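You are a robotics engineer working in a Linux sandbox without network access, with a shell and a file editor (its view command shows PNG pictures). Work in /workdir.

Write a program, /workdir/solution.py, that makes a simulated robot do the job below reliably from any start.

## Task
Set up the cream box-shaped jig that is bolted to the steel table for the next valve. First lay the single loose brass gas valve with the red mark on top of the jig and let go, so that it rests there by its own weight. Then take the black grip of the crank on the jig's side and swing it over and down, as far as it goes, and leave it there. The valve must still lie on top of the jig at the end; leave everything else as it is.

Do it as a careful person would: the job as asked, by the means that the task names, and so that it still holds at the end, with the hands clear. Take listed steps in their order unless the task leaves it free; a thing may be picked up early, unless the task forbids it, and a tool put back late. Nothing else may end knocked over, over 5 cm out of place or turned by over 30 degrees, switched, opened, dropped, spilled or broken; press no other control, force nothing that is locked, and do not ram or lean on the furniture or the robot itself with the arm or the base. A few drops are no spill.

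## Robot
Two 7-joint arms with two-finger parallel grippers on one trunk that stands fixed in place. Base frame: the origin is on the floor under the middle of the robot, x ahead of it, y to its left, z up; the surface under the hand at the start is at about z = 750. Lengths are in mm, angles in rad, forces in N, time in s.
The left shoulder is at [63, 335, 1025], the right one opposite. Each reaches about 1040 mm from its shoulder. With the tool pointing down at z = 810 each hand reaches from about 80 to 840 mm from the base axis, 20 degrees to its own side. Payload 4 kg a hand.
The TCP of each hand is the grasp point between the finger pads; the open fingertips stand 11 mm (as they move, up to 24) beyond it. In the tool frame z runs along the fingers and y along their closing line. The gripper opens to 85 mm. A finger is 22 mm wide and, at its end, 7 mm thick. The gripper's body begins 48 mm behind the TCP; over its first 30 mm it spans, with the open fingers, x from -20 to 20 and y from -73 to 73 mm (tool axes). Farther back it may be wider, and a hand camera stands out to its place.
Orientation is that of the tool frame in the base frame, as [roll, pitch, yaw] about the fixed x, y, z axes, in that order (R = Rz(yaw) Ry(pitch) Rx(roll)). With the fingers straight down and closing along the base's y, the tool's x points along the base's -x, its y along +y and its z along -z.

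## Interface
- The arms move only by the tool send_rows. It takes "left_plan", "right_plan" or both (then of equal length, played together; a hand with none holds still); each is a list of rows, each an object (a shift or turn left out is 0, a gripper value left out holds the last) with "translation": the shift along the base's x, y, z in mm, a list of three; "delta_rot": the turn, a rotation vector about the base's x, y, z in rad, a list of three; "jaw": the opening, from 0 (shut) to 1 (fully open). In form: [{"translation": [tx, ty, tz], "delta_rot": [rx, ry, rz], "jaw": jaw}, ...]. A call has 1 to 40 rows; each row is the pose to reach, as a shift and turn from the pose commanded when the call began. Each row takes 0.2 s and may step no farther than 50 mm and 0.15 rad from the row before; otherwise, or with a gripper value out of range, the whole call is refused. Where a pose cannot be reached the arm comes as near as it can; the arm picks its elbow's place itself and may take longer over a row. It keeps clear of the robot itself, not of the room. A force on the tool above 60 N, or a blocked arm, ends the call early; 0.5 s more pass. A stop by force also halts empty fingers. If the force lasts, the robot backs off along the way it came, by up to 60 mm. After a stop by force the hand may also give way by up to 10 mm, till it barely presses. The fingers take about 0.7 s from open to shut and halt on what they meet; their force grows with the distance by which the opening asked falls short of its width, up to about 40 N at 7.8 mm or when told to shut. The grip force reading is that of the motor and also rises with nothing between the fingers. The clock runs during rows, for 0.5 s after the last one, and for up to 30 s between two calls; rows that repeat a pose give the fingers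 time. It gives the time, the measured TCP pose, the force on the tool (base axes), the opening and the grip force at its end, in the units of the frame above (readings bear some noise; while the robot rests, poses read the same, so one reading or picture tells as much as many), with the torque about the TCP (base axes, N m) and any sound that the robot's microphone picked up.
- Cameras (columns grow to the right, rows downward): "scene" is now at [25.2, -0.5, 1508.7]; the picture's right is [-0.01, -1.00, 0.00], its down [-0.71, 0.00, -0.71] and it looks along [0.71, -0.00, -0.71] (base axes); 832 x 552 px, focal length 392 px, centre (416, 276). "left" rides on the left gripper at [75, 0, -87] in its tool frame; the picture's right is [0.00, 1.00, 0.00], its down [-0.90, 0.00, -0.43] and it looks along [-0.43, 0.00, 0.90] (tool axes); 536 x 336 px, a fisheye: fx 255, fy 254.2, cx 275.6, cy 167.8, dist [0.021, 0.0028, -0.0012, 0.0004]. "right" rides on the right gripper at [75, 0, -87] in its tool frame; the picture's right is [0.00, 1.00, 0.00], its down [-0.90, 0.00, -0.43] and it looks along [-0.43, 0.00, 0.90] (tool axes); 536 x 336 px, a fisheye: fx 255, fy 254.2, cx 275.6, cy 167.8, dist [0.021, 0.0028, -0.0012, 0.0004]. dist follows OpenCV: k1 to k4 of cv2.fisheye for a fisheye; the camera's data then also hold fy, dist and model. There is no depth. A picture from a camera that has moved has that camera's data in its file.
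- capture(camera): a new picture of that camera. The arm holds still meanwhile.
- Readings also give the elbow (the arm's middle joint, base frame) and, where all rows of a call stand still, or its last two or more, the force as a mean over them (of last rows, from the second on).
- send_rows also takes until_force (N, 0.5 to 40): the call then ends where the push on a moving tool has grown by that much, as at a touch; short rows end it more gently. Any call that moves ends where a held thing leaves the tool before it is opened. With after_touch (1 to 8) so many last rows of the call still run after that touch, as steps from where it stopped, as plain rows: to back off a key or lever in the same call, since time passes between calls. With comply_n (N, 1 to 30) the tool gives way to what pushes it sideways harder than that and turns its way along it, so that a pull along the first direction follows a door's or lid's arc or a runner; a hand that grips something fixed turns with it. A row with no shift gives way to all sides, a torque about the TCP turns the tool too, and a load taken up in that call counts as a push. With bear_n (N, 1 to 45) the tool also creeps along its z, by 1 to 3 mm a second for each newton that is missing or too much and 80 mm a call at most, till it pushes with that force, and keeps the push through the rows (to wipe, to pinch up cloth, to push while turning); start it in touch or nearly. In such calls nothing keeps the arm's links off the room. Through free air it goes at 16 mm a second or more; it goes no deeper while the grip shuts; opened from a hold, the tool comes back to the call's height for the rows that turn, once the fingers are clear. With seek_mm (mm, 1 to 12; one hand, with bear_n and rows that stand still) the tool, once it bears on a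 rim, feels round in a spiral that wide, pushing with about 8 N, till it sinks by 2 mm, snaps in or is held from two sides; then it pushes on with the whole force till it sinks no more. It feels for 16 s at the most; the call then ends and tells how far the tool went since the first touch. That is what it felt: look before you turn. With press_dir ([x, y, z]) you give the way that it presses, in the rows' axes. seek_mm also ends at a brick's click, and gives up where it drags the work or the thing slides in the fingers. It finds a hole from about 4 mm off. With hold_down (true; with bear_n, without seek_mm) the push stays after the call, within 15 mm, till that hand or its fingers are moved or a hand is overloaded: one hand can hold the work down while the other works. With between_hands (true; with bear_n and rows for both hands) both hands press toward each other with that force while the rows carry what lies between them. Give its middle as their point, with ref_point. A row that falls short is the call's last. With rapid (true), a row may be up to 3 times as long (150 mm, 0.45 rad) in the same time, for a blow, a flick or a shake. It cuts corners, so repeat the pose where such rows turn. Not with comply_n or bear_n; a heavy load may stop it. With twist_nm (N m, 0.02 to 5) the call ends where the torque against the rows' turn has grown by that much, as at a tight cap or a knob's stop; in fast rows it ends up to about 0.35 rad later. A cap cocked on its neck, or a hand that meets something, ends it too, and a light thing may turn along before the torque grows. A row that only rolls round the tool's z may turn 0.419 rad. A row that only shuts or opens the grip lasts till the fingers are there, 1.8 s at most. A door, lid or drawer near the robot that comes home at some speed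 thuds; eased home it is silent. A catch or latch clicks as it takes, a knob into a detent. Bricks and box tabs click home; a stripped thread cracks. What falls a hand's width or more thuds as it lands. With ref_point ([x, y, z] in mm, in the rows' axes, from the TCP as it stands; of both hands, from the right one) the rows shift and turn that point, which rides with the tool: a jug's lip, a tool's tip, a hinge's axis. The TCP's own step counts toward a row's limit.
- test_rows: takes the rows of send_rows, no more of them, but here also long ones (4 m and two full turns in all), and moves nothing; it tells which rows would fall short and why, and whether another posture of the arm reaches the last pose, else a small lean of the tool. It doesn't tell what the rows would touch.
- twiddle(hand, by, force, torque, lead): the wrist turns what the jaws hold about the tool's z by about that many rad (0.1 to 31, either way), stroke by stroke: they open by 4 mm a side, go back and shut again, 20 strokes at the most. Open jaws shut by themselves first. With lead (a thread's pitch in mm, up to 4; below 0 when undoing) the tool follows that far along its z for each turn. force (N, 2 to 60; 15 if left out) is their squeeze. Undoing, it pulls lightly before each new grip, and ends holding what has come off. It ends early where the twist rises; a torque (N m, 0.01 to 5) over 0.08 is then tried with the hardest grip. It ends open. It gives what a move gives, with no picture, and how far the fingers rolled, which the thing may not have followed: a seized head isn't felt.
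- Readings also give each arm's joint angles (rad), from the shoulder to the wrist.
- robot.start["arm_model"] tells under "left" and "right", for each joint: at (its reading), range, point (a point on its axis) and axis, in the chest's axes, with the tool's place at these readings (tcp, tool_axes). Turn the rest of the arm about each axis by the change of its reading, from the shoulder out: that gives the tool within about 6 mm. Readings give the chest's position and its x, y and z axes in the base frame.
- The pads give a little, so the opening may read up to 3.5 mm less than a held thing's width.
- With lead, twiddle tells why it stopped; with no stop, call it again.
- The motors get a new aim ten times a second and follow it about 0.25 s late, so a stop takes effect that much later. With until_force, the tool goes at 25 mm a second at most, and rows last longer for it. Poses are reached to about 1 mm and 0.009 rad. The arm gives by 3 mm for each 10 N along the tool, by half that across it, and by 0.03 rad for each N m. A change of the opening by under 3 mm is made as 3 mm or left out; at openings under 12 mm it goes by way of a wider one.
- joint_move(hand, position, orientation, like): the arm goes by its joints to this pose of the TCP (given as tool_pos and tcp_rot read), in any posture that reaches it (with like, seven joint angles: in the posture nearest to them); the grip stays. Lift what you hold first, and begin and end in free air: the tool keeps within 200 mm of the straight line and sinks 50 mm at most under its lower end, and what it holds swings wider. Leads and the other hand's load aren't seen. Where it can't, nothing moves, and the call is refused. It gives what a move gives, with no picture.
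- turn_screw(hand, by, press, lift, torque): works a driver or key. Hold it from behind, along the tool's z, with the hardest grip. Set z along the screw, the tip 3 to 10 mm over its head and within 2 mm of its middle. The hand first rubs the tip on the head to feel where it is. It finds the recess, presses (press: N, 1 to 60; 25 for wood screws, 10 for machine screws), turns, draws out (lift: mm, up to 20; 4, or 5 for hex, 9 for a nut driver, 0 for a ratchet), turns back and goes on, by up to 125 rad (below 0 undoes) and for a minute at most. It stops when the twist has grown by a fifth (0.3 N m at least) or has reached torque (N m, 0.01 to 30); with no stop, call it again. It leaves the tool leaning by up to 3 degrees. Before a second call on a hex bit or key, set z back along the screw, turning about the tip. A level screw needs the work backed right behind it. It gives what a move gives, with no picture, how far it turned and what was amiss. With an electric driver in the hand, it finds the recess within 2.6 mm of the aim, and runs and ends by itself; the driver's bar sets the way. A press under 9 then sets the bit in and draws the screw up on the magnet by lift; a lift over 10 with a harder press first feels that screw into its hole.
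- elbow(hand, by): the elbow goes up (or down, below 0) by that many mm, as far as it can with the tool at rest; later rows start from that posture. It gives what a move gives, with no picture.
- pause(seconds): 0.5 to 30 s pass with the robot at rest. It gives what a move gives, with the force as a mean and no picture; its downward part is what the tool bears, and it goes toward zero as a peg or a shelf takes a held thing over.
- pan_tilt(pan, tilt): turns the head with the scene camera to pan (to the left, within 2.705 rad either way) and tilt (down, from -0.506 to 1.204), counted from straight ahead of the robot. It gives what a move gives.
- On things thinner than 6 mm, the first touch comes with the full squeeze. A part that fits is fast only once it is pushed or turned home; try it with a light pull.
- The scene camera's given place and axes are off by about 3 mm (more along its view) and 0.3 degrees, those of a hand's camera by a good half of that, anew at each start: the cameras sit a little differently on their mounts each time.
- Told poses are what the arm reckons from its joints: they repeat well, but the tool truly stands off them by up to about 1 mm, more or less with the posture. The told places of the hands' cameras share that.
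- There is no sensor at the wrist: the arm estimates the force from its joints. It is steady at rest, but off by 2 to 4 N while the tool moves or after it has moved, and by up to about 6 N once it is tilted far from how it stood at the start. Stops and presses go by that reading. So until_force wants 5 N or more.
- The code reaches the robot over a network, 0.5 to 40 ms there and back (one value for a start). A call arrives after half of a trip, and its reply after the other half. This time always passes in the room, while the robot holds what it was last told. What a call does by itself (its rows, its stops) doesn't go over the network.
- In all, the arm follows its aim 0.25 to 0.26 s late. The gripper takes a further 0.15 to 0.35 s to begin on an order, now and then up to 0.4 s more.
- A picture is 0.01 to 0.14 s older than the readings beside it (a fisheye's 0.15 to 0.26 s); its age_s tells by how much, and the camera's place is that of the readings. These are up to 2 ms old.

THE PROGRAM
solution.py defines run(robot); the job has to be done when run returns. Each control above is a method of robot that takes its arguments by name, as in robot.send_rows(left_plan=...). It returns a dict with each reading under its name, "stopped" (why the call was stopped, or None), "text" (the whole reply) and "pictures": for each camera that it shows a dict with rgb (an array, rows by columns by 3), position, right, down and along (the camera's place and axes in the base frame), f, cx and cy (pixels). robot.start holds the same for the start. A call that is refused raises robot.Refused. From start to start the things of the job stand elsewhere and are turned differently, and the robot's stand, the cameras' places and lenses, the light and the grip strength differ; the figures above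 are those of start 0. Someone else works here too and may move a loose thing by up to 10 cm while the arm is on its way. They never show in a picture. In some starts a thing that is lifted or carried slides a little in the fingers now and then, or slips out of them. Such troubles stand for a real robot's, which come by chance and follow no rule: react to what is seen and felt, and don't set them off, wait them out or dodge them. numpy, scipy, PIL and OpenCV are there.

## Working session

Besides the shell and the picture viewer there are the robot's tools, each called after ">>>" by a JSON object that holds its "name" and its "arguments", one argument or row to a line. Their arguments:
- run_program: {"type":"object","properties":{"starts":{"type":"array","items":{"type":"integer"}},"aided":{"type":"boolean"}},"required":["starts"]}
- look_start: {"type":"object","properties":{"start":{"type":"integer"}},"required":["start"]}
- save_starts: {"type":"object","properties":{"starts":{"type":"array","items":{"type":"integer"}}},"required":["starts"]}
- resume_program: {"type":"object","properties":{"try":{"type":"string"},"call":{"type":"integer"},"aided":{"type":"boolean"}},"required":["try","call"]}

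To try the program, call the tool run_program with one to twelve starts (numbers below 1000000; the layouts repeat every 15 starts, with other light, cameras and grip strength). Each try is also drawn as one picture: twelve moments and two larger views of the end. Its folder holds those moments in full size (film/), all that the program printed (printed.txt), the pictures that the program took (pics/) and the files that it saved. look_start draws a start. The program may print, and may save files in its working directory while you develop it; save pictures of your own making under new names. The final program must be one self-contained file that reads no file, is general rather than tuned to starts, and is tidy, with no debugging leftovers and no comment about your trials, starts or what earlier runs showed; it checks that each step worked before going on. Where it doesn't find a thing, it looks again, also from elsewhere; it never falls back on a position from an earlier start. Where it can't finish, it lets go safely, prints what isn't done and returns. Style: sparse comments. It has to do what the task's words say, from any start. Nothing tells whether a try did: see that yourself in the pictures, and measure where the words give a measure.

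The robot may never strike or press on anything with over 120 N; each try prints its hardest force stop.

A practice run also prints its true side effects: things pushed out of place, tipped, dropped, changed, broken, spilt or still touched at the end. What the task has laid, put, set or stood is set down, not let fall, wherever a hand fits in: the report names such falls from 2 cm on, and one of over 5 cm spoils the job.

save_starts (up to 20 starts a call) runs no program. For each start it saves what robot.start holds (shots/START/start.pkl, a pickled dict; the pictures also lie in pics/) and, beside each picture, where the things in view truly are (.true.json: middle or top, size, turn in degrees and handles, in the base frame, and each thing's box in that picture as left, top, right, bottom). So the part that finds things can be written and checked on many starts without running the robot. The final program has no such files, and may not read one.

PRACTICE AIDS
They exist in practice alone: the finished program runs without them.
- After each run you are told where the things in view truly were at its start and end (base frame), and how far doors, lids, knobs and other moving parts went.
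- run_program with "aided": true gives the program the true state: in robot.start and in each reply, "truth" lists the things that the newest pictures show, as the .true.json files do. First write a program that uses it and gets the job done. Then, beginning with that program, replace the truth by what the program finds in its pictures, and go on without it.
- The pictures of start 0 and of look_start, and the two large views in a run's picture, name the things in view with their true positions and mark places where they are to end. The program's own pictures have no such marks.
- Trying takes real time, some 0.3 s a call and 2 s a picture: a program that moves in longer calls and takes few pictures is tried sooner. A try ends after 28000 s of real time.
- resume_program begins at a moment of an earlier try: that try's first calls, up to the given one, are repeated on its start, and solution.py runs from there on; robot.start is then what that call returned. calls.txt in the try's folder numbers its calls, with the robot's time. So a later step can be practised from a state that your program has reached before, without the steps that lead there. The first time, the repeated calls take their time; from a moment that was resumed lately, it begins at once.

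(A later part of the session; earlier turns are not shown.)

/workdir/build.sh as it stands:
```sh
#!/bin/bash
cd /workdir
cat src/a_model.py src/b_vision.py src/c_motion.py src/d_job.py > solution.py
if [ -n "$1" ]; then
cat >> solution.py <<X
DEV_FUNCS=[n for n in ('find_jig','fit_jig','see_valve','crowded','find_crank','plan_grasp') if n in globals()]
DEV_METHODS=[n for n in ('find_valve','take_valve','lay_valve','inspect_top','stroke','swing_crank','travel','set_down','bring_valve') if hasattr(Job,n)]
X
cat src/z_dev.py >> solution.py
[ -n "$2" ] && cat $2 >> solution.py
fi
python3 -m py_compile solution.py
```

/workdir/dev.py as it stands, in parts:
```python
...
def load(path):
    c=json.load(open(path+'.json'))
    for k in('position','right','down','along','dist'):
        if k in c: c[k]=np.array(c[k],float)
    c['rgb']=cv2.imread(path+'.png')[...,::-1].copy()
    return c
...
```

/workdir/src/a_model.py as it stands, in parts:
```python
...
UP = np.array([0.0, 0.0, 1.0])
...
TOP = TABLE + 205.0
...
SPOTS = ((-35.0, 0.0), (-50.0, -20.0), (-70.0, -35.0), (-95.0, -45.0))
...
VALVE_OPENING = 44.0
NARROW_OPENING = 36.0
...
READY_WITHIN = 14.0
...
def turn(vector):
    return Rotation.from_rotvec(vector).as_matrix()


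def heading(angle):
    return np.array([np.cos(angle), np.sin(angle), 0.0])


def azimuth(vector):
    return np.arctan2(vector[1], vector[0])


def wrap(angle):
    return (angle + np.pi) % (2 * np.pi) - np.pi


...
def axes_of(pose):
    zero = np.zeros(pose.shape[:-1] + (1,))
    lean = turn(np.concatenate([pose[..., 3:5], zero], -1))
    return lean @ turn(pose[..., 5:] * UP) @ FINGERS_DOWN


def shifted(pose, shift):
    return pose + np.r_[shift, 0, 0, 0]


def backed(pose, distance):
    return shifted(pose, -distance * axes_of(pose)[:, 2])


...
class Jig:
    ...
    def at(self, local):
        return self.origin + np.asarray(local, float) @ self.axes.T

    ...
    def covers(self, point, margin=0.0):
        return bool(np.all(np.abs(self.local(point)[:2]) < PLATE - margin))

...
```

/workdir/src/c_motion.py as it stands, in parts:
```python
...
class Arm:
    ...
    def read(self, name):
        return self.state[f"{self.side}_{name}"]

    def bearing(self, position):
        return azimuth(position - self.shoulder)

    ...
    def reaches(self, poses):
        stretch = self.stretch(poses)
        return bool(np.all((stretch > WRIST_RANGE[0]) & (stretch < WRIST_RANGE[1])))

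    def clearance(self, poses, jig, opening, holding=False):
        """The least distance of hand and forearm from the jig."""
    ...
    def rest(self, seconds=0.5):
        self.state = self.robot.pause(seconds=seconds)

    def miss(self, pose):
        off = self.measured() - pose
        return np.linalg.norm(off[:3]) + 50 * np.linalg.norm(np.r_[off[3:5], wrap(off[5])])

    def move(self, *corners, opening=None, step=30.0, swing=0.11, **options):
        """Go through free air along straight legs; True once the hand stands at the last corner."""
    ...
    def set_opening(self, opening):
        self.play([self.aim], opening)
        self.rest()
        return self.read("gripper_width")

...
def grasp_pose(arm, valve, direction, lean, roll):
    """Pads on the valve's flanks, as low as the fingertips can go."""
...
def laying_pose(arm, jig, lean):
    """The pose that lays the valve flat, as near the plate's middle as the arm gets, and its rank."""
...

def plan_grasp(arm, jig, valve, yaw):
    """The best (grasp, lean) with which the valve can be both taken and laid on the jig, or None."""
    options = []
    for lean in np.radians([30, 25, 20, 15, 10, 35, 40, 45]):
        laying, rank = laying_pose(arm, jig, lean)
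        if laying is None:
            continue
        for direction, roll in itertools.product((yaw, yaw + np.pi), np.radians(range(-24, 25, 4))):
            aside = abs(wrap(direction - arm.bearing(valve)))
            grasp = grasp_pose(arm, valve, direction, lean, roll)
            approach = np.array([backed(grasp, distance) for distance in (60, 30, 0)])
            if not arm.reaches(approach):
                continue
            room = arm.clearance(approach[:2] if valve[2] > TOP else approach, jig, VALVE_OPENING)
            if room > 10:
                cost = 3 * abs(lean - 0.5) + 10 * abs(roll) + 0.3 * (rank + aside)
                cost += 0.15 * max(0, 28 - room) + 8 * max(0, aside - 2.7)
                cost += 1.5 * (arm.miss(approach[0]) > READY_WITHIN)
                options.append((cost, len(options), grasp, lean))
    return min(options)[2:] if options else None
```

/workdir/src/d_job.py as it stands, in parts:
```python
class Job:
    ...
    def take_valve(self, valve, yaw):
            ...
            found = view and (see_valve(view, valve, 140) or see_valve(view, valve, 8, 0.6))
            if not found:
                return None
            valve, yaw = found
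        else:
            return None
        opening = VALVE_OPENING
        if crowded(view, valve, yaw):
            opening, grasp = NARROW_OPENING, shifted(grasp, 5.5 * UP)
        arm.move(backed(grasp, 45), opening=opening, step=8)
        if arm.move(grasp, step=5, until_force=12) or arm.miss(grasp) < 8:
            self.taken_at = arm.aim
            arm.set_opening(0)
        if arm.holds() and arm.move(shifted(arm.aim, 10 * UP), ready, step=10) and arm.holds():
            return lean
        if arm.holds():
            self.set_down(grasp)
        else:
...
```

>>> {"name": "run_program", "arguments": {
  "starts": [5,9,12,13,14],
  "aided": true
}}

```text
start 5: the program ran to its end; ended at 186 s after 111 calls; force stops 0; side effects: none; picture: runs/011_start5/film.png
truly, at the start (base frame, mm): red-dot gas valve middle [495.0, -225.0, 763.0], turned -83.0 degrees; bolted assembly jig middle [706.0, 170.0, 858.0], turned 0.0 degrees; assembly jig crank middle [765.0, 52.0, 912.0], turned to -0.0 degrees (shut 0.0, open 100.0); air screwdriver middle [544.0, -86.0, 766.0], turned 15.0 degrees; table fan blades middle [460.0, 570.0, 1089.0], turned to -0.0 degrees (shut 0.0, open 360.0); table fan middle [460.0, 583.0, 1015.0], turned 0.0 degrees
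truly, at the end (base frame, mm): red-dot gas valve middle [672.0, 154.0, 967.0], turned -141.0 degrees; bolted assembly jig middle [706.0, 170.0, 858.0], turned 0.0 degrees; assembly jig crank middle [865.0, 88.0, 876.0], turned to 100.0 degrees (shut 0.0, open 100.0); five-valve manifold middle [614.0, -669.0, 806.0], turned 72.0 degrees
truly, parts that move: assembly jig crank turns from 0 (shut) to 100 (open) degrees: -0 at the start, -0 to 100 on the way, 100 at the end; table fan blades turns from 0 (shut) to 360 (open) degrees: -0 at the start, -0 to -0 on the way, -0 at the end
  > take_valve None
  > travel False
  > lay_valve False

start 9: the program ran to its end; ended at 140 s after 74 calls; force stops 0; side effects: none; picture: runs/011_start9/film.png
truly, at the start (base frame, mm): red-dot gas valve middle [810.0, -128.0, 763.0], turned -168.0 degrees; bolted assembly jig middle [706.0, 120.0, 858.0], turned 0.0 degrees; assembly jig crank middle [765.0, 2.0, 912.0], turned to -0.0 degrees (shut 0.0, open 100.0); table fan blades middle [460.0, 520.0, 1089.0], turned to -0.0 degrees (shut 0.0, open 360.0); air screwdriver middle [544.0, -136.0, 766.0], turned 15.0 degrees; table fan middle [460.0, 533.0, 1015.0], turned 0.0 degrees
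truly, at the end (base frame, mm): red-dot gas valve middle [676.0, 111.0, 968.0], turned -145.0 degrees; bolted assembly jig middle [706.0, 120.0, 858.0], turned 0.0 degrees; assembly jig crank middle [865.0, 38.0, 876.0], turned to 100.0 degrees (shut 0.0, open 100.0); five-valve manifold middle [614.0, -719.0, 806.0], turned 72.0 degrees; table fan blades middle [460.0, 520.0, 1089.0], turned to -0.0 degrees (shut 0.0, open 360.0)
truly, parts that move: assembly jig crank turns from 0 (shut) to 100 (open) degrees: -0 at the start, -0 to 100 on the way, 100 at the end; table fan blades turns from 0 (shut) to 360 (open) degrees: -0 at the start, -0 to -0 on the way, -0 at the end
  > crowded True

start 12: the program ran to its end; ended at 181 s after 96 calls; force stops 0; side effects: none; picture: runs/011_start12/film.png
truly, at the start (base frame, mm): red-dot gas valve middle [489.0, -197.0, 763.0], turned 157.0 degrees; bolted assembly jig middle [656.0, 270.0, 858.0], turned 0.0 degrees; assembly jig crank middle [715.0, 152.0, 912.0], turned to -0.0 degrees (shut 0.0, open 100.0); table fan blades middle [410.0, 670.0, 1089.0], turned to -0.0 degrees (shut 0.0, open 360.0); table fan middle [410.0, 683.0, 1015.0], turned 0.0 degrees; air screwdriver middle [494.0, 14.0, 766.0], turned 15.0 degrees
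truly, at the end (base frame, mm): red-dot gas valve middle [617.0, 259.0, 967.0], turned 47.0 degrees; bolted assembly jig middle [656.0, 270.0, 858.0], turned 0.0 degrees; assembly jig crank middle [815.0, 188.0, 876.0], turned to 100.0 degrees (shut 0.0, open 100.0); five-valve manifold middle [564.0, -569.0, 806.0], turned 72.0 degrees; five-valve manifold middle [625.0, -615.0, 806.0], turned 73.0 degrees
truly, parts that move: assembly jig crank turns from 0 (shut) to 100 (open) degrees: -0 at the start, -0 to 100 on the way, 100 at the end; table fan blades turns from 0 (shut) to 360 (open) degrees: -0 at the start, -0 to -0 on the way, -0 at the end
  > travel False
  > lay_valve False
  > crowded True

start 13: the program ran to its end; ended at 131 s after 72 calls; force stops 0; side effects: none; picture: runs/011_start13/film.png
truly, at the start (base frame, mm): red-dot gas valve middle [545.0, -323.0, 763.0], turned -19.0 degrees; bolted assembly jig middle [706.0, 120.0, 858.0], turned 0.0 degrees; assembly jig crank middle [765.0, 2.0, 912.0], turned to -0.0 degrees (shut 0.0, open 100.0); table fan blades middle [460.0, 520.0, 1089.0], turned to -0.0 degrees (shut 0.0, open 360.0)
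truly, at the end (base frame, mm): red-dot gas valve middle [660.0, 96.0, 968.0], turned 36.0 degrees; bolted assembly jig middle [706.0, 120.0, 858.0], turned 0.0 degrees; assembly jig crank middle [865.0, 38.0, 876.0], turned to 100.0 degrees (shut 0.0, open 100.0); five-valve manifold middle [614.0, -719.0, 806.0], turned 72.0 degrees; table fan blades middle [460.0, 520.0, 1089.0], turned to -0.0 degrees (shut 0.0, open 360.0)
truly, parts that move: assembly jig crank turns from 0 (shut) to 100 (open) degrees: -0 at the start, -0 to 100 on the way, 100 at the end; table fan blades turns from 0 (shut) to 360 (open) degrees: -0 at the start, -0 to -0 on the way, -0 at the end

start 14: the program ran to its end; ended at 142 s after 74 calls; force stops 0; side effects: none; picture: runs/011_start14/film.png
truly, at the start (base frame, mm): red-dot gas valve middle [550.0, -159.0, 763.0], turned -153.0 degrees; bolted assembly jig middle [656.0, 270.0, 858.0], turned 0.0 degrees; assembly jig crank middle [715.0, 152.0, 912.0], turned to -0.0 degrees (shut 0.0, open 100.0); air screwdriver middle [494.0, 14.0, 766.0], turned 15.0 degrees; table fan blades middle [410.0, 670.0, 1089.0], turned to -0.0 degrees (shut 0.0, open 360.0)
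truly, at the end (base frame, mm): red-dot gas valve middle [621.0, 257.0, 968.0], turned -133.0 degrees; bolted assembly jig middle [656.0, 270.0, 858.0], turned 0.0 degrees; assembly jig crank middle [815.0, 188.0, 876.0], turned to 100.0 degrees (shut 0.0, open 100.0); five-valve manifold middle [564.0, -569.0, 806.0], turned 72.0 degrees; five-valve manifold middle [625.0, -615.0, 806.0], turned 73.0 degrees
truly, parts that move: assembly jig crank turns from 0 (shut) to 100 (open) degrees: -0 at the start, -0 to 100 on the way, 100 at the end; table fan blades turns from 0 (shut) to 360 (open) degrees: -0 at the start, -0 to -0 on the way, -0 at the end
```

```bash
cd /workdir && cut -c1-200 runs/011_start5/log.txt | sed -n 1,105p
```

```text
1 2.5 send_ 9 [198.9, 199.9, 1219.7] F [0.4, -2.0, -0.8] w 85.1 0.0 q [-0.1, -0.3, -0.5, 1.5, -0.2, 1.9, 2.8]  V[495.0, -225.0, 763.0] -83.0 t0 C-0.0
2 7.6 send_ 23 [359.8, -625.7, 1104.5] F [-1.9, 1.7, -0.9] w 85.1 0.1 q [-0.7, 0.3, 0.1, 1.4, -0.0, 1.5, 1.6]  V[495.0, -225.0, 763.0] -83.0 t0 C-0.0
5 capture scene  V[495.0, -225.0, 763.0] -83.0 t0 C-0.0
  > fit_jig Jig(701.7,162.5,19.78,c0.0)
  > find_jig Jig(701.7,162.5,19.78,c0.0)
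7 13.2 send_ 13 [475.8, -222.1, 902.9] F [-1.6, -1.0, -0.8] w 85.1 0.0 q [0.2, 0.3, -0.1, 2.0, 0.1, 0.5, -0.0]  V[495.0, -225.0, 763.0] -83.0 t0 C-0.0
  > travel True
9 capture right  V[495.0, -225.0, 763.0] -83.0 t0 C-0.0
  > see_valve ([ 494.6  -227.64  763.  ], -1.436)
  > find_valve ([ 494.6  -227.64  763.  ], -1.436)
  > plan_grasp ([ 495.72 -235.96  777.53    0.52    0.07   -1.44], 0.524)
11 18.8 send_ 19 [500.2, -265.5, 829.8] F [-1.2, -1.6, -1.9] w 44.5 0.0 q [-0.7, 0.9, -0.8, 1.7, 0.1, 0.8, 1.7]  V[495.0, -225.0, 763.0] -83.0 t0 C-0.0
  > travel True
13 capture right  V[495.0, -225.0, 763.0] -83.0 t0 C-0.0
  > see_valve ([ 492.22 -227.14  763.  ], -1.449)
  > plan_grasp ([ 493.24 -235.47  777.53    0.52    0.06   -1.45], 0.524)
  > crowded False
14 21.0 send_ 2 [495.5, -257.8, 816.3] F [-2.1, -1.3, -1.2] w 44.5 0.1 q [-0.7, 0.9, -0.8, 1.8, 0.1, 0.8, 1.7]  V[495.0, -225.0, 763.0] -83.0 t0 C-0.0
15 23.6 send_ 10 [492.9, -235.5, 777.1] F [-1.7, -1.8, -1.9] w 44.5 0.0 q [-0.6, 1.0, -0.8, 1.8, 0.1, 0.6, 1.7]  V[495.0, -225.0, 763.0] -83.0 t0 C-0.0
16 24.9 send_ 1 [493.3, -235.7, 777.5] F [-1.3, -2.0, -1.4] w 24.0 30.8 q [-0.6, 1.0, -0.8, 1.8, 0.1, 0.6, 1.7]  V[492.0, -225.0, 763.0] -83.0 t0 C-0.0
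18 28.2 send_ 8 [496.9, -265.3, 829.8] F [-0.7, -1.1, -1.4] w 0.0 23.2 q [-0.7, 0.9, -0.8, 1.8, 0.1, 0.8, 1.7]  V[439.0, -269.0, 765.0] -89.0 t173 C-0.0 stopped in row 8 (right hand): the held thing l
19 29.6 send_ 1 [496.8, -265.2, 829.7] F [-0.8, -1.2, -1.4] w 43.5 0.0 q [-0.7, 0.9, -0.8, 1.8, 0.1, 0.8, 1.7]  V[441.0, -270.0, 763.0] -91.0 t180 C-0.0
21 31.3 send_ 1 [496.9, -265.3, 829.7] F [-0.8, -1.1, -1.4] w 43.5 0.1 q [-0.7, 0.9, -0.8, 1.8, 0.1, 0.8, 1.7]  V[441.0, -270.0, 763.0] -91.0 t180 C-0.0
  > take_valve None
22 35.1 send_ 16 [359.7, -625.5, 1105.3] F [-0.3, 0.0, -1.0] w 43.5 0.1 q [-1.1, 0.3, -0.5, 1.4, 0.1, 1.5, 1.4]  V[441.0, -270.0, 763.0] -91.0 t180 C-0.0
24 capture scene  V[441.0, -270.0, 763.0] -91.0 t180 C-0.0
26 39.3 send_ 12 [412.6, -273.1, 902.6] F [-2.5, -2.7, -0.5] w 85.1 0.0 q [-0.3, 0.4, -0.6, 2.0, 0.3, 0.8, -0.3]  V[441.0, -270.0, 763.0] -91.0 t180 C-0.0
  > travel True
28 capture right  V[441.0, -270.0, 763.0] -91.0 t180 C-0.0
  > see_valve ([ 440.17 -272.64  763.  ], -1.566)
  > find_valve ([ 440.17 -272.64  763.  ], -1.566)
  > plan_grasp ([ 440.2  -281.03  777.53    0.52    0.     -1.57], 0.524)
30 44.9 send_ 18 [439.7, -311.1, 829.4] F [-2.4, -0.5, -0.1] w 43.5 0.0 q [-1.0, 1.0, -1.1, 2.0, 0.5, 0.8, 1.3]  V[441.0, -270.0, 763.0] -91.0 t180 C-0.0
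  > travel True
32 capture right  V[441.0, -270.0, 763.0] -91.0 t180 C-0.0
  > see_valve ([ 438.01 -272.29  763.  ], -1.586)
  > plan_grasp ([ 437.89 -280.68  777.53    0.52   -0.01   -1.59], 0.524)
  > crowded False
33 47.2 send_ 2 [437.0, -303.3, 816.4] F [-0.7, -2.6, -1.6] w 43.5 0.0 q [-1.0, 1.0, -1.1, 2.0, 0.5, 0.7, 1.3]  V[441.0, -270.0, 763.0] -91.0 t180 C-0.0
34 49.7 send_ 10 [437.6, -280.7, 776.6] F [-1.5, -2.1, -0.6] w 43.5 0.1 q [-0.9, 1.0, -1.0, 2.0, 0.5, 0.6, 1.3]  V[441.0, -270.0, 763.0] -91.0 t180 C-0.0
35 51.0 send_ 1 [437.5, -281.1, 777.4] F [-0.9, -0.7, -1.2] w 24.0 30.5 q [-0.9, 1.0, -1.0, 2.0, 0.5, 0.6, 1.3]  V[438.0, -270.0, 763.0] -91.0 t180 C-0.0
37 54.1 send_ 8 [437.0, -311.0, 829.8] F [-2.0, -1.9, -2.1] w 24.0 30.9 q [-1.0, 1.0, -1.1, 2.0, 0.5, 0.7, 1.3]  V[437.0, -300.0, 815.0] -91.0 t180 C-0.0
  > take_valve 0.524
39 56.6 send_ 35 [461.9, -274.5, 945.9] F [-0.4, 0.7, -0.8] w 0.0 22.5 q [-1.1, 0.5, -1.2, 2.0, 0.2, 0.6, 0.9]  V[517.0, -354.0, 768.0] 129.0 t100 C-0.0 heard: thud stopped in row 10 (right hand): the
  > travel False
  > lay_valve False
40 59.9 send_ 14 [359.9, -625.8, 1104.6] F [-1.6, 2.4, -0.9] w 0.0 22.4 q [-1.5, 0.5, -1.1, 1.3, 0.4, 1.6, 1.2]  V[514.0, -359.0, 762.0] 173.0 t90 C-0.0
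42 capture scene  V[514.0, -359.0, 762.0] 173.0 t90 C-0.0
44 63.7 send_ 10 [472.2, -348.7, 902.9] F [0.2, -0.6, -0.4] w 85.1 0.0 q [-0.6, 0.5, -0.8, 1.8, 0.5, 1.0, -0.4]  V[514.0, -359.0, 762.0] 173.0 t90 C-0.0
  > travel True
46 capture right  V[514.0, -359.0, 762.0] 173.0 t90 C-0.0
  > see_valve ([ 509.45 -355.92  763.  ], 3.010)
  > find_valve ([ 509.45 -355.92  763.  ], 3.010)
  > plan_grasp ([ 502.7  -355.03  777.61   -0.06   -0.43   -3.27], 0.436)
48 67.9 send_ 5 [476.8, -351.2, 832.3] F [-0.3, -2.0, 0.0] w 44.5 0.1 q [0.3, 0.4, 0.4, 2.4, 1.2, -0.2, -1.3]  V[514.0, -359.0, 762.0] 173.0 t90 C-0.0
  > travel True
50 capture right  V[514.0, -359.0, 762.0] 173.0 t90 C-0.0
  > see_valve ([ 510.27 -356.46  763.  ], 3.004)
  > plan_grasp ([ 503.52 -355.52  777.61   -0.06   -0.43   -3.28], 0.436)
  > crowded False
51 70.2 send_ 2 [484.3, -352.3, 818.3] F [-1.1, -0.2, -0.2] w 44.5 0.1 q [0.4, 0.5, 0.5, 2.3, 1.1, -0.2, -1.2]  V[514.0, -359.0, 762.0] 173.0 t90 C-0.0
52 72.5 send_ 9 [502.9, -356.1, 777.5] F [-0.7, -0.7, -0.4] w 44.5 0.0 q [0.4, 0.7, 0.6, 2.3, 1.0, -0.4, -1.1]  V[514.0, -359.0, 762.0] 173.0 t90 C-0.0
53 74.2 send_ 1 [503.0, -356.0, 777.6] F [-1.5, -0.4, -1.2] w 25.9 30.9 q [0.4, 0.7, 0.6, 2.3, 0.9, -0.4, -1.1]  V[514.0, -358.0, 762.0] 172.0 t90 C-0.0
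55 77.3 send_ 8 [477.7, -352.2, 832.4] F [0.2, 1.1, -2.6] w 25.9 30.5 q [0.3, 0.5, 0.5, 2.4, 1.1, -0.2, -1.3]  V[489.0, -354.0, 817.0] 172.0 t91 C-0.0
  > take_valve 0.436
57 84.7 send_ 34 [663.3, 146.3, 1024.7] F [-1.6, -0.9, -1.2] w 25.9 31.0 q [0.5, 1.0, -0.7, 0.6, 0.7, 1.2, -0.2]  V[672.0, 153.0, 1007.0] -142.0 t90 C-0.0
  > travel True
58 89.3 send_ 20 [663.2, 146.4, 984.7] F [-2.4, -2.1, 0.3] w 25.9 31.0 q [0.4, 1.0, -0.7, 0.8, 0.7, 1.1, -0.3]  V[672.0, 153.0, 967.0] -142.0 t90 C-0.0 stopped in row 20 (right hand): the force on the
59 90.4 send_ 1 [663.2, 146.4, 984.6] F [-2.5, -1.9, -0.8] w 44.2 0.1 q [0.4, 1.0, -0.7, 0.8, 0.7, 1.1, -0.3]  V[672.0, 154.0, 967.0] -141.0 t90 C-0.0
61 93.1 send_ 6 [642.8, 130.5, 1039.1] F [-2.0, -0.5, -2.2] w 44.2 0.1 q [0.4, 0.9, -0.7, 0.8, 0.6, 1.2, -0.3]  V[672.0, 154.0, 967.0] -141.0 t90 C-0.0
  > set_down True
  > lay_valve True
63 94.9 send_ 6 [632.9, 58.0, 1085.0] F [-0.4, -0.4, -0.7] w 84.8 0.1 q [0.4, 0.5, -0.6, 1.3, 0.8, 0.8, -0.8]  V[672.0, 154.0, 967.0] -141.0 t90 C-0.0
  > travel True
65 capture right  V[672.0, 154.0, 967.0] -141.0 t90 C-0.0
  > fit_jig Jig(700.0,165.1,20.15,c0.0)
  > find_crank -0.026
  > see_valve ([670.38 156.21 968.  ], -2.387)
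  > inspect_top ([670.38 156.21 968.  ], -2.387)
  > bring_valve None
67 98.2 send_ 8 [631.0, -201.5, 1105.9] F [-1.9, -0.5, -0.4] w 64.0 0.0 q [-0.5, 0.3, -0.9, 1.6, 0.3, 0.6, -0.1]  V[672.0, 154.0, 967.0] -141.0 t90 C-0.0
  > travel True
68 102.3 joint 0 [631.4, -200.4, 1104.4] F [0.9, -1.4, -0.8] w 64.0 0.0 q [-0.8, 0.6, -1.3, 2.2, -0.3, -0.6, -0.8]  V[672.0, 154.0, 967.0] -141.0 t90 C-0.0
71 105.0 send_ 6 [647.3, -40.2, 997.0] F [0.8, -1.0, -2.5] w 64.0 0.0 q [-0.1, 1.0, -1.0, 2.2, -0.2, -1.4, -0.8]  V[672.0, 154.0, 967.0] -141.0 t90 C-0.0
  > travel True
72 107.2 send_ 8 [732.0, -9.7, 988.1] F [-1.1, -2.9, -2.1] w 64.0 0.1 q [-0.1, 1.1, -0.9, 1.9, -0.2, -1.2, -0.7]  V[672.0, 154.0, 967.0] -141.0 t90 C-0.0
73 108.7 send_ 1 [731.7, -9.5, 991.6] F [-1.6, -1.5, 0.6] w 21.8 31.3 q [-0.1, 1.1, -0.9, 1.9, -0.2, -1.2, -0.7]  V[672.0, 154.0, 967.0] -141.0 t90 C-0.0
75 116.8 send_ 33 [833.8, 27.6, 1017.6] F [-8.0, -1.4, -3.7] w 21.1 30.9 q [0.2, 1.1, -1.0, 0.8, -1.9, -0.9, 1.0]  V[672.0, 154.0, 967.0] -141.0 t90 C38.8
76 119.5 send_ 1 [833.6, 27.7, 1017.5] F [-1.6, -1.3, -1.1] w 64.0 0.0 q [0.2, 1.1, -1.0, 0.8, -1.9, -0.9, 1.0]  V[672.0, 154.0, 967.0] -141.0 t90 C38.8
  > stroke free
78 123.6 send_ 12 [832.1, 27.9, 1013.0] F [2.0, -1.7, -2.0] w 64.0 0.1 q [0.0, 1.1, -0.9, 1.5, -0.2, -0.9, -0.7]  V[672.0, 154.0, 967.0] -141.0 t90 C38.8
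79 125.3 send_ 1 [832.8, 28.0, 1013.9] F [0.5, -2.4, 0.2] w 21.1 31.6 q [0.0, 1.1, -0.9, 1.5, -0.2, -0.9, -0.7]  V[672.0, 154.0, 967.0] -141.0 t90 C38.8
81 132.2 send_ 27 [912.0, 56.4, 980.2] F [-4.5, -0.6, -0.9] w 21.8 30.8 q [0.3, 1.2, -0.9, 0.5, -1.9, -0.7, 1.1]  V[672.0, 154.0, 967.0] -141.0 t90 C70.8
82 134.0 send_ 1 [911.7, 56.2, 980.8] F [0.5, -0.4, -0.8] w 64.3 0.0 q [0.3, 1.2, -0.9, 0.5, -1.9, -0.7, 1.1]  V[672.0, 154.0, 967.0] -141.0 t90 C70.8
  > stroke free
84 137.9 send_ 10 [910.9, 56.2, 978.0] F [1.5, -2.1, -1.2] w 64.3 0.1 q [0.2, 1.3, -0.7, 1.1, -0.2, -0.7, -0.7]  V[672.0, 154.0, 967.0] -141.0 t90 C70.8
85 139.2 send_ 1 [911.0, 55.9, 977.6] F [3.6, -2.2, -2.0] w 21.1 30.5 q [0.2, 1.3, -0.7, 1.1, -0.2, -0.7, -0.7]  V[672.0, 154.0, 967.0] -141.0 t90 C70.9
87 144.5 send_ 19 [948.7, 69.6, 931.6] F [-3.4, -2.0, 0.8] w 21.1 31.0 q [0.3, 1.3, -0.6, 0.6, -1.8, -0.4, 0.8]  V[672.0, 154.0, 967.0] -141.0 t90 C92.7
88 146.8 send_ 1 [949.0, 69.5, 931.2] F [0.8, -1.7, -0.9] w 64.0 0.0 q [0.3, 1.3, -0.6, 0.6, -1.8, -0.4, 0.8]  V[672.0, 154.0, 967.0] -141.0 t90 C92.7
  > stroke free
90 150.7 send_ 7 [948.5, 70.0, 930.5] F [0.7, -1.4, -1.3] w 64.0 0.1 q [0.3, 1.4, -0.6, 0.8, -0.2, -0.5, -0.9]  V[672.0, 154.0, 967.0] -141.0 t90 C92.7
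91 152.0 send_ 1 [948.3, 70.0, 929.3] F [-0.6, -1.9, -0.6] w 21.1 31.0 q [0.3, 1.4, -0.6, 0.8, -0.2, -0.6, -0.9]  V[672.0, 154.0, 967.0] -141.0 t90 C92.7
93 155.9 send_ 15 [957.5, 73.4, 910.8] F [-2.9, -2.4, -1.6] w 21.1 30.5 q [0.4, 1.3, -0.3, 0.7, -0.7, -0.3, -0.6]  V[672.0, 154.0, 967.0] -141.0 t90 C100.0 stopped in row 12 (right hand): the force on
94 157.7 send_ 1 [957.6, 73.2, 909.8] F [0.1, -1.6, -0.7] w 64.3 0.0 q [0.4, 1.3, -0.3, 0.7, -0.7, -0.3, -0.6]  V[672.0, 154.0, 967.0] -141.0 t90 C100.0
  > stroke stop
```

View /workdir/runs/011_start5/film.png

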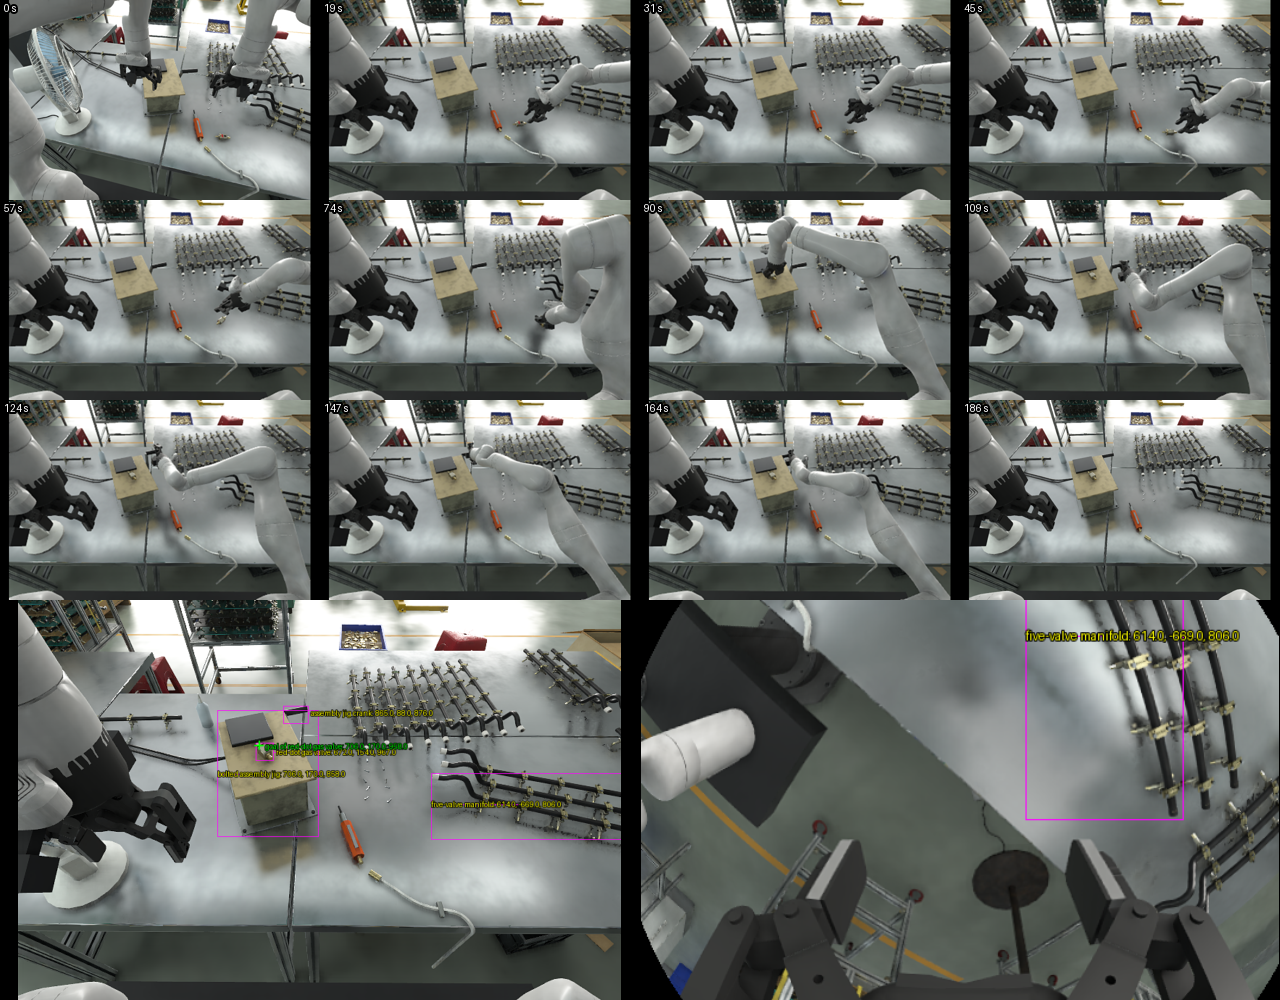

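```bash
cd /workdir && cat > /tmp/cov.py <<'E'
import pickle,time,json,sys
from multiprocessing import Pool
exec(open('src/a_model.py').read()+open('src/c_motion.py').read())
class R: start=pickle.load(open('shots/0/start.pkl','rb'))
arm=Arm(R,'right')
def truejig(c): 
    o=np.array([*c,0.])+turn(UP*np.radians(20))@[-7.7,-1.3,0]; return Jig(o[0],o[1],np.radians(20))
US=range(-260,161,60); VS=(-135,-165,-200,-250,-310,-370)
def one(a):
    J,u,v=a; jig=truejig(J); V=jig.at([u,v,-192]); out=''
    for y in range(0,180,30):
        yaw=jig.yaw+np.radians(y)
        if any(jig.covers(V+e*heading(yaw),-5) for e in(-40,0,40)): out+=' ';continue
        g=plan_grasp(arm,jig,V,yaw)
        if g is None: out+='X'
        else:
            r=abs(np.degrees(np.arcsin(axes_of(g[0])[2,1]))); out+='.' if r<9 else 'o' if r<22 else 'O'
    return out
if __name__=='__main__':
  for J in((706,170),(706,70),(656,270)):
    t=time.time();r=Pool(2).map(one,[(J,u,v) for u in US for v in VS]); print(J,VS,round((time.time()-t)*2/len(r)/6,2))
    for i,u in enumerate(US): print(f'{u:5d}','|'.join(r[i*len(VS):(i+1)*len(VS)]))
E
python3 /tmp/cov.py
python3 - <<'E'
def cut(p,a,b,new):
    s=open(p).read(); i=s.index(a); j=s.index(b,i) if b else len(s); open(p,'w').write(s[:i]+new+s[j:])
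cut('/workdir/src/c_motion.py','def plan_grasp(',None,'''def plan_grasp(arm, jig, valve, yaw):
    """The best (grasp, lean) with which the valve can be both taken and laid on the jig, or None.

    Near the jig the hand may roll or stand askew; the closing pads then square the valve up.
    """
    ranks = {lean: laying_pose(arm, jig, lean)[1] for lean in np.radians(range(10, 56, 5))}
    options = []
    for (lean, rank), end, roll, skew in itertools.product(
            ranks.items(), (0, np.pi), np.radians(range(-32, 33, 4)), (0, -0.2, 0.2, -0.4, 0.4)):
        direction = yaw + end + skew
        aside = abs(wrap(direction - arm.bearing(valve)))
        cost = 3 * abs(lean - 0.5) + 10 * abs(roll) + 8 * abs(skew) + 0.3 * (rank + aside)
        if rank < len(SPOTS):
            options.append((cost + 8 * max(0, aside - 2.7), direction, lean, roll))
    best, best_cost = None, np.inf
    for cost, direction, lean, roll in sorted(options):
        if cost > best_cost:
            break
        grasp = grasp_pose(arm, valve, direction, lean, roll)
        approach = np.array([backed(grasp, distance) for distance in (60, 30, 0)])
        if arm.reaches(approach):
            room = arm.clearance(approach[:2] if valve[2] > TOP else approach, jig, VALVE_OPENING)
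            cost += 0.15 * max(0, 28 - room) + 1.5 * (arm.miss(approach[0]) > READY_WITHIN)
            if room > 8 and cost < best_cost:
                best, best_cost = (grasp, lean), cost
    return best


''')
E
python3 /tmp/cov.py
```

```text
(706, 170) (-135, -165, -200, -250, -310, -370) 0.05
 -260 ......|......|......|......|......|......
 -200 ......|......|......|......|......|......
 -140 XX   X|.....o|......|......|......|......
  -80 XX   X|O...oO|....oo|......|......|......
  -20 XX   X|O..oOX|...oOo|...oo.|...o..|......
   40 XX   X|Oo.OXX|o..OXO|...OXo|...Oo.|..oo..
  100 XX   X|XoXXXX|O.oXXX|o.oXXO|..oXOo|..OXo.
  160 XXX  X|XXXXXX|O.XXXX|..XXXX|.oXXXO|.oXXXo
(706, 70) (-135, -165, -200, -250, -310, -370) 0.06
 -260 ......|......|......|......|......|......
 -200 ......|......|......|......|......|......
 -140 XX   X|.....o|......|......|......|......
  -80 XX   X|O...oO|....oo|......|......|......
  -20 XX   X|O..oOX|...oOo|...oo.|...o..|......
   40 XX   X|Oo.OXX|o..OXO|...oOo|...oo.|..oo..
  100 XX   X|XoXXXX|O.oXXX|..oXXO|..oXo.|..OOo.
  160 XXX  X|XXOXXX|o.XXXX|..XXXX|.oXXXo|.oXXX.
(656, 270) (-135, -165, -200, -250, -310, -370) 0.05
 -260 ......|......|......|......|......|......
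 -200 ......|......|......|......|......|......
 -140 XX   X|.....o|......|......|......|......
  -80 XX   X|O...oO|....oo|......|......|......
  -20 XX   X|O..oOX|....Oo|....o.|......|......
   40 XX   X|Oo.OXX|o..oXO|...oXo|...oO.|...o..
  100 XX   X|Xo.XXX|O..XXX|o..XXO|..oXOo|..oXo.
  160 XXX  X|XXOXXX|O.OXXX|..OXXX|..XXXo|..XXXo
(706, 170) (-135, -165, -200, -250, -310, -370) 0.11
 -260 ......|......|......|......|......|......
 -200 ......|......|......|......|......|......
 -140 Oo   O|.....o|......|......|......|......
  -80 Oo   O|O...oO|....oo|......|......|......
  -20 Oo   O|O...OO|...oOo|...oo.|...o..|......
   40 Oo   X|O...OO|...OOO|...OO.|...Oo.|..oo..
  100 Oo   X|...OXX|...oOO|...OOO|..oOOo|..OOo.
  160 XXo  X|O.oXXX|O..XXO|...XOO|..oXO.|..OXO.
(706, 70) (-135, -165, -200, -250, -310, -370) 0.13
 -260 ......|......|......|......|......|......
 -200 ......|......|......|......|......|......
 -140 Oo   O|.....o|......|......|......|......
  -80 Oo   O|O...oO|....oo|......|......|......
  -20 Oo   O|O...OO|....Oo|...oo.|...o..|......
   40 Oo   X|O...OO|....OO|...oO.|...oo.|..oo..
  100 Oo   X|...oXX|...OOO|...OOO|..oOo.|..OOo.
  160 Xoo  X|O.oOXO|o..OXO|..OOOO|..OOO.|..OOO.
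(656, 270) (-135, -165, -200, -250, -310, -370) 0.1
 -260 ......|......|......|......|......|......
 -200 ......|......|......|......|......|......
 -140 Oo   O|.....o|......|......|......|......
  -80 Oo   O|O...oO|....oo|......|......|......
  -20 Oo   O|O...OO|....Oo|....o.|......|......
   40 Oo   X|O...OO|....OO|...oO.|...oO.|...o..
  100 Oo   X|...oXX|...OOO|...OOO|...OOo|..oOo.
  160 Xoo  X|O.oOXO|...OXO|...OOO|...OO.|...OO.
```

```bash
cd /workdir && python3 - <<'E'
def sub(p,a,b):
    s=open(p).read(); assert s.count(a)==1,(p,a,s.count(a)); open(p,'w').write(s.replace(a,b))
sub('src/d_job.py',"""            opening, grasp = NARROW_OPENING, shifted(grasp, 5.5 * UP)
""","""            square = abs(axes_of(grasp)[:, 1] @ heading(yaw + np.pi / 2)) > 0.97
            opening, grasp = NARROW_OPENING if square else opening, shifted(grasp, 5.5 * UP)
""")
E
cat > /tmp/p1.py <<'E'

_pg=plan_grasp
_mode={}
def plan_grasp(arm,jig,valve,yaw):
    g=_pg(arm,jig,valve,yaw)
    if g is None or valve[2]>TOP: return g
    k=_mode.setdefault('k',int(round(valve[0]/20))%4)
    roll,skew=[(32,0),(-32,.4),(32,.4),(-24,-.4)][k]
    d=azimuth(axes_of(g[0])[:,0]); d=yaw if np.cos(d-yaw)>0 else yaw+np.pi
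    print('Not forced',roll,skew)
    return grasp_pose(arm,valve,d+skew,g[1],np.radians(roll)),g[1]
_sd=Job.set_down
def set_down(self,pose):
    if not _mode.get('dropped'):
        _mode['dropped']=1; self.arm.set_opening(60); self.arm.rest(1); self.laid_at=None; self.arm.move(backed(self.arm.aim,40)); return False
    return _sd(self,pose)
Job.set_down=set_down
Job.swing_crank=lambda self:None
E
./build.sh dev /tmp/p1.py
```

```text
(no output)
```

>>> {"name": "run_program", "arguments": {
  "starts": [0,1,6,13],
  "aided": true
}}

```text
start 0: the program ran to its end; ended at 286 s after 192 calls; force stops 0; side effects: loose screw was pushed out of place; picture: runs/012_start0/film.png
truly, at the start (base frame, mm): red-dot gas valve middle [645.0, -281.0, 763.0], turned 35.0 degrees; bolted assembly jig middle [706.0, 170.0, 858.0], turned 0.0 degrees; assembly jig crank middle [765.0, 52.0, 912.0], turned to -0.0 degrees (shut 0.0, open 100.0); air screwdriver middle [544.0, -86.0, 766.0], turned 15.0 degrees; table fan blades middle [460.0, 570.0, 1089.0], turned to -0.0 degrees (shut 0.0, open 360.0)
truly, at the end (base frame, mm): red-dot gas valve middle [698.0, -191.0, 763.0], turned -70.0 degrees; bolted assembly jig middle [706.0, 170.0, 858.0], turned 0.0 degrees; assembly jig crank middle [765.0, 52.0, 912.0], turned to -0.0 degrees (shut 0.0, open 100.0); five-valve manifold middle [614.0, -669.0, 806.0], turned 72.0 degrees
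truly, parts that move: assembly jig crank turns from 0 (shut) to 100 (open) degrees: -0 at the start, -0 to -0 on the way, -0 at the end; table fan blades turns from 0 (shut) to 360 (open) degrees: -0 at the start, -0 to -0 on the way, -0 at the end
Not forced 32 0
Not forced 32 0
  > crowded True
  > take_valve None
Not forced 32 0
Not forced 32 0
  > crowded True
  > take_valve None
Not forced 32 0
Not forced 32 0
  > crowded True
  > take_valve None
Not forced 32 0
Not forced 32 0
  > crowded True
  > take_valve None
Not forced 32 0
Not forced 32 0
  > crowded True
  > take_valve None
Not forced 32 0
Not forced 32 0
  > crowded True
  > take_valve None
Not forced 32 0
Not forced 32 0
  > crowded True
  > take_valve None
Not forced 32 0
Not forced 32 0
  > crowded True
  > take_valve None
Not forced 32 0
Not forced 32 0
  > crowded True
  > take_valve None
Not forced 32 0
Not forced 32 0
  > crowded True
  > take_valve None
Stopped: the valve could not be brought onto the jig
Not done: the valve does not lie on top of the jig.
Not done: the crank is not swung down to its stop.

start 1: the program ran to its end; ended at 159 s after 106 calls; force stops 0; side effects: none; picture: runs/012_start1/film.png
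truly, at the start (base frame, mm): red-dot gas valve middle [517.0, -262.0, 763.0], turned -89.0 degrees; bolted assembly jig middle [706.0, 120.0, 858.0], turned 0.0 degrees; assembly jig crank middle [765.0, 2.0, 912.0], turned to -0.0 degrees (shut 0.0, open 100.0); table fan blades middle [460.0, 520.0, 1089.0], turned to -0.0 degrees (shut 0.0, open 360.0); table fan middle [460.0, 533.0, 1015.0], turned 0.0 degrees; air screwdriver middle [544.0, -136.0, 766.0], turned 15.0 degrees; table fan speed dial middle [447.0, 536.0, 829.0], turned to 0.0 degrees (shut 0.0, open 180.0)
truly, at the end (base frame, mm): red-dot gas valve middle [503.0, -264.0, 763.0], turned -76.0 degrees; bolted assembly jig middle [706.0, 120.0, 858.0], turned 0.0 degrees; assembly jig crank middle [765.0, 2.0, 912.0], turned to -0.0 degrees (shut 0.0, open 100.0); five-valve manifold middle [614.0, -719.0, 806.0], turned 72.0 degrees; table fan blades middle [460.0, 520.0, 1089.0], turned to -0.0 degrees (shut 0.0, open 360.0)
truly, parts that move: assembly jig crank turns from 0 (shut) to 100 (open) degrees: -0 at the start, -0 to -0 on the way, -0 at the end; table fan blades turns from 0 (shut) to 360 (open) degrees: -0 at the start, -0 to -0 on the way, -0 at the end; table fan speed dial turns from 0 (shut) to 180 (open) degrees: 0 at the start, 0 to 0 on the way, 0 at the end
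Not forced 32 0.4
Not forced 32 0.4
  > crowded True
  > take_valve None
Not forced 32 0.4
Not forced 32 0.4
  > crowded True
  > take_valve None
Not forced 32 0.4
  > travel False
  > take_valve None
Not forced 32 0.4
  > travel False
  > take_valve None
Not forced 32 0.4
  > travel False
  > take_valve None
Not forced 32 0.4
  > travel False
  > take_valve None
Not forced 32 0.4
  > travel False
  > take_valve None
Not forced 32 0.4
  > travel False
  > take_valve None
Not forced 32 0.4
  > travel False
  > take_valve None
Not forced 32 0.4
  > travel False
  > take_valve None
Stopped: the valve could not be brought onto the jig
Not done: the valve does not lie on top of the jig.
Not done: the crank is not swung down to its stop.

start 6: the program ran to its end; ended at 272 s after 190 calls; force stops 0; side effects: none; picture: runs/012_start6/film.png
truly, at the start (base frame, mm): red-dot gas valve middle [609.0, -312.0, 763.0], turned 180.0 degrees; bolted assembly jig middle [706.0, 70.0, 858.0], turned 0.0 degrees; assembly jig crank middle [765.0, -48.0, 912.0], turned to -0.0 degrees (shut 0.0, open 100.0); table fan blades middle [460.0, 470.0, 1089.0], turned to -0.0 degrees (shut 0.0, open 360.0); table fan middle [460.0, 483.0, 1015.0], turned 0.0 degrees; air screwdriver middle [544.0, -186.0, 766.0], turned 15.0 degrees
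truly, at the end (base frame, mm): red-dot gas valve middle [586.0, -257.0, 763.0], turned -121.0 degrees; bolted assembly jig middle [706.0, 70.0, 858.0], turned 0.0 degrees; assembly jig crank middle [765.0, -48.0, 912.0], turned to -0.0 degrees (shut 0.0, open 100.0); table fan blades middle [460.0, 470.0, 1089.0], turned to -0.0 degrees (shut 0.0, open 360.0); table fan middle [460.0, 483.0, 1015.0], turned 0.0 degrees; five-valve manifold middle [614.0, -769.0, 806.0], turned 72.0 degrees
truly, parts that move: assembly jig crank turns from 0 (shut) to 100 (open) degrees: -0 at the start, -0 to -0 on the way, -0 at the end; table fan blades turns from 0 (shut) to 360 (open) degrees: -0 at the start, -0 to -0 on the way, -0 at the end
Not forced 32 0.4
Not forced 32 0.4
  > crowded True
  > take_valve None
Not forced 32 0.4
Not forced 32 0.4
  > crowded True
  > take_valve None
Not forced 32 0.4
Not forced 32 0.4
  > crowded True
  > take_valve None
Not forced 32 0.4
Not forced 32 0.4
  > crowded True
  > take_valve None
Not forced 32 0.4
Not forced 32 0.4
  > crowded True
  > take_valve None
Not forced 32 0.4
Not forced 32 0.4
  > crowded True
  > take_valve None
Not forced 32 0.4
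Not forced 32 0.4
  > crowded True
  > take_valve None
Not forced 32 0.4
Not forced 32 0.4
  > crowded True
  > take_valve None
Not forced 32 0.4
Not forced 32 0.4
  > crowded True
  > take_valve None
Not forced 32 0.4
Not forced 32 0.4
  > crowded True
  > take_valve None
Stopped: the valve could not be brought onto the jig
Not done: the valve does not lie on top of the jig.
Not done: the crank is not swung down to its stop.

start 13: the program ran to its end; ended at 82 s after 51 calls; force stops 0; side effects: none; picture: runs/012_start13/film.png
truly, at the start (base frame, mm): red-dot gas valve middle [545.0, -323.0, 763.0], turned -19.0 degrees; bolted assembly jig middle [706.0, 120.0, 858.0], turned 0.0 degrees; assembly jig crank middle [765.0, 2.0, 912.0], turned to -0.0 degrees (shut 0.0, open 100.0); table fan blades middle [460.0, 520.0, 1089.0], turned to -0.0 degrees (shut 0.0, open 360.0)
truly, at the end (base frame, mm): red-dot gas valve middle [665.0, 96.0, 968.0], turned 36.0 degrees; bolted assembly jig middle [706.0, 120.0, 858.0], turned 0.0 degrees; assembly jig crank middle [765.0, 2.0, 912.0], turned to -0.0 degrees (shut 0.0, open 100.0); five-valve manifold middle [614.0, -719.0, 806.0], turned 72.0 degrees; table fan blades middle [460.0, 520.0, 1089.0], turned to -0.0 degrees (shut 0.0, open 360.0)
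truly, parts that move: assembly jig crank turns from 0 (shut) to 100 (open) degrees: -0 at the start, -0 to -0 on the way, -0 at the end; table fan blades turns from 0 (shut) to 360 (open) degrees: -0 at the start, -0 to -0 on the way, -0 at the end
Not forced -24 -0.4
Not forced -24 -0.4
  > crowded True
  > lay_valve False
Not done: the crank is not swung down to its stop.
```

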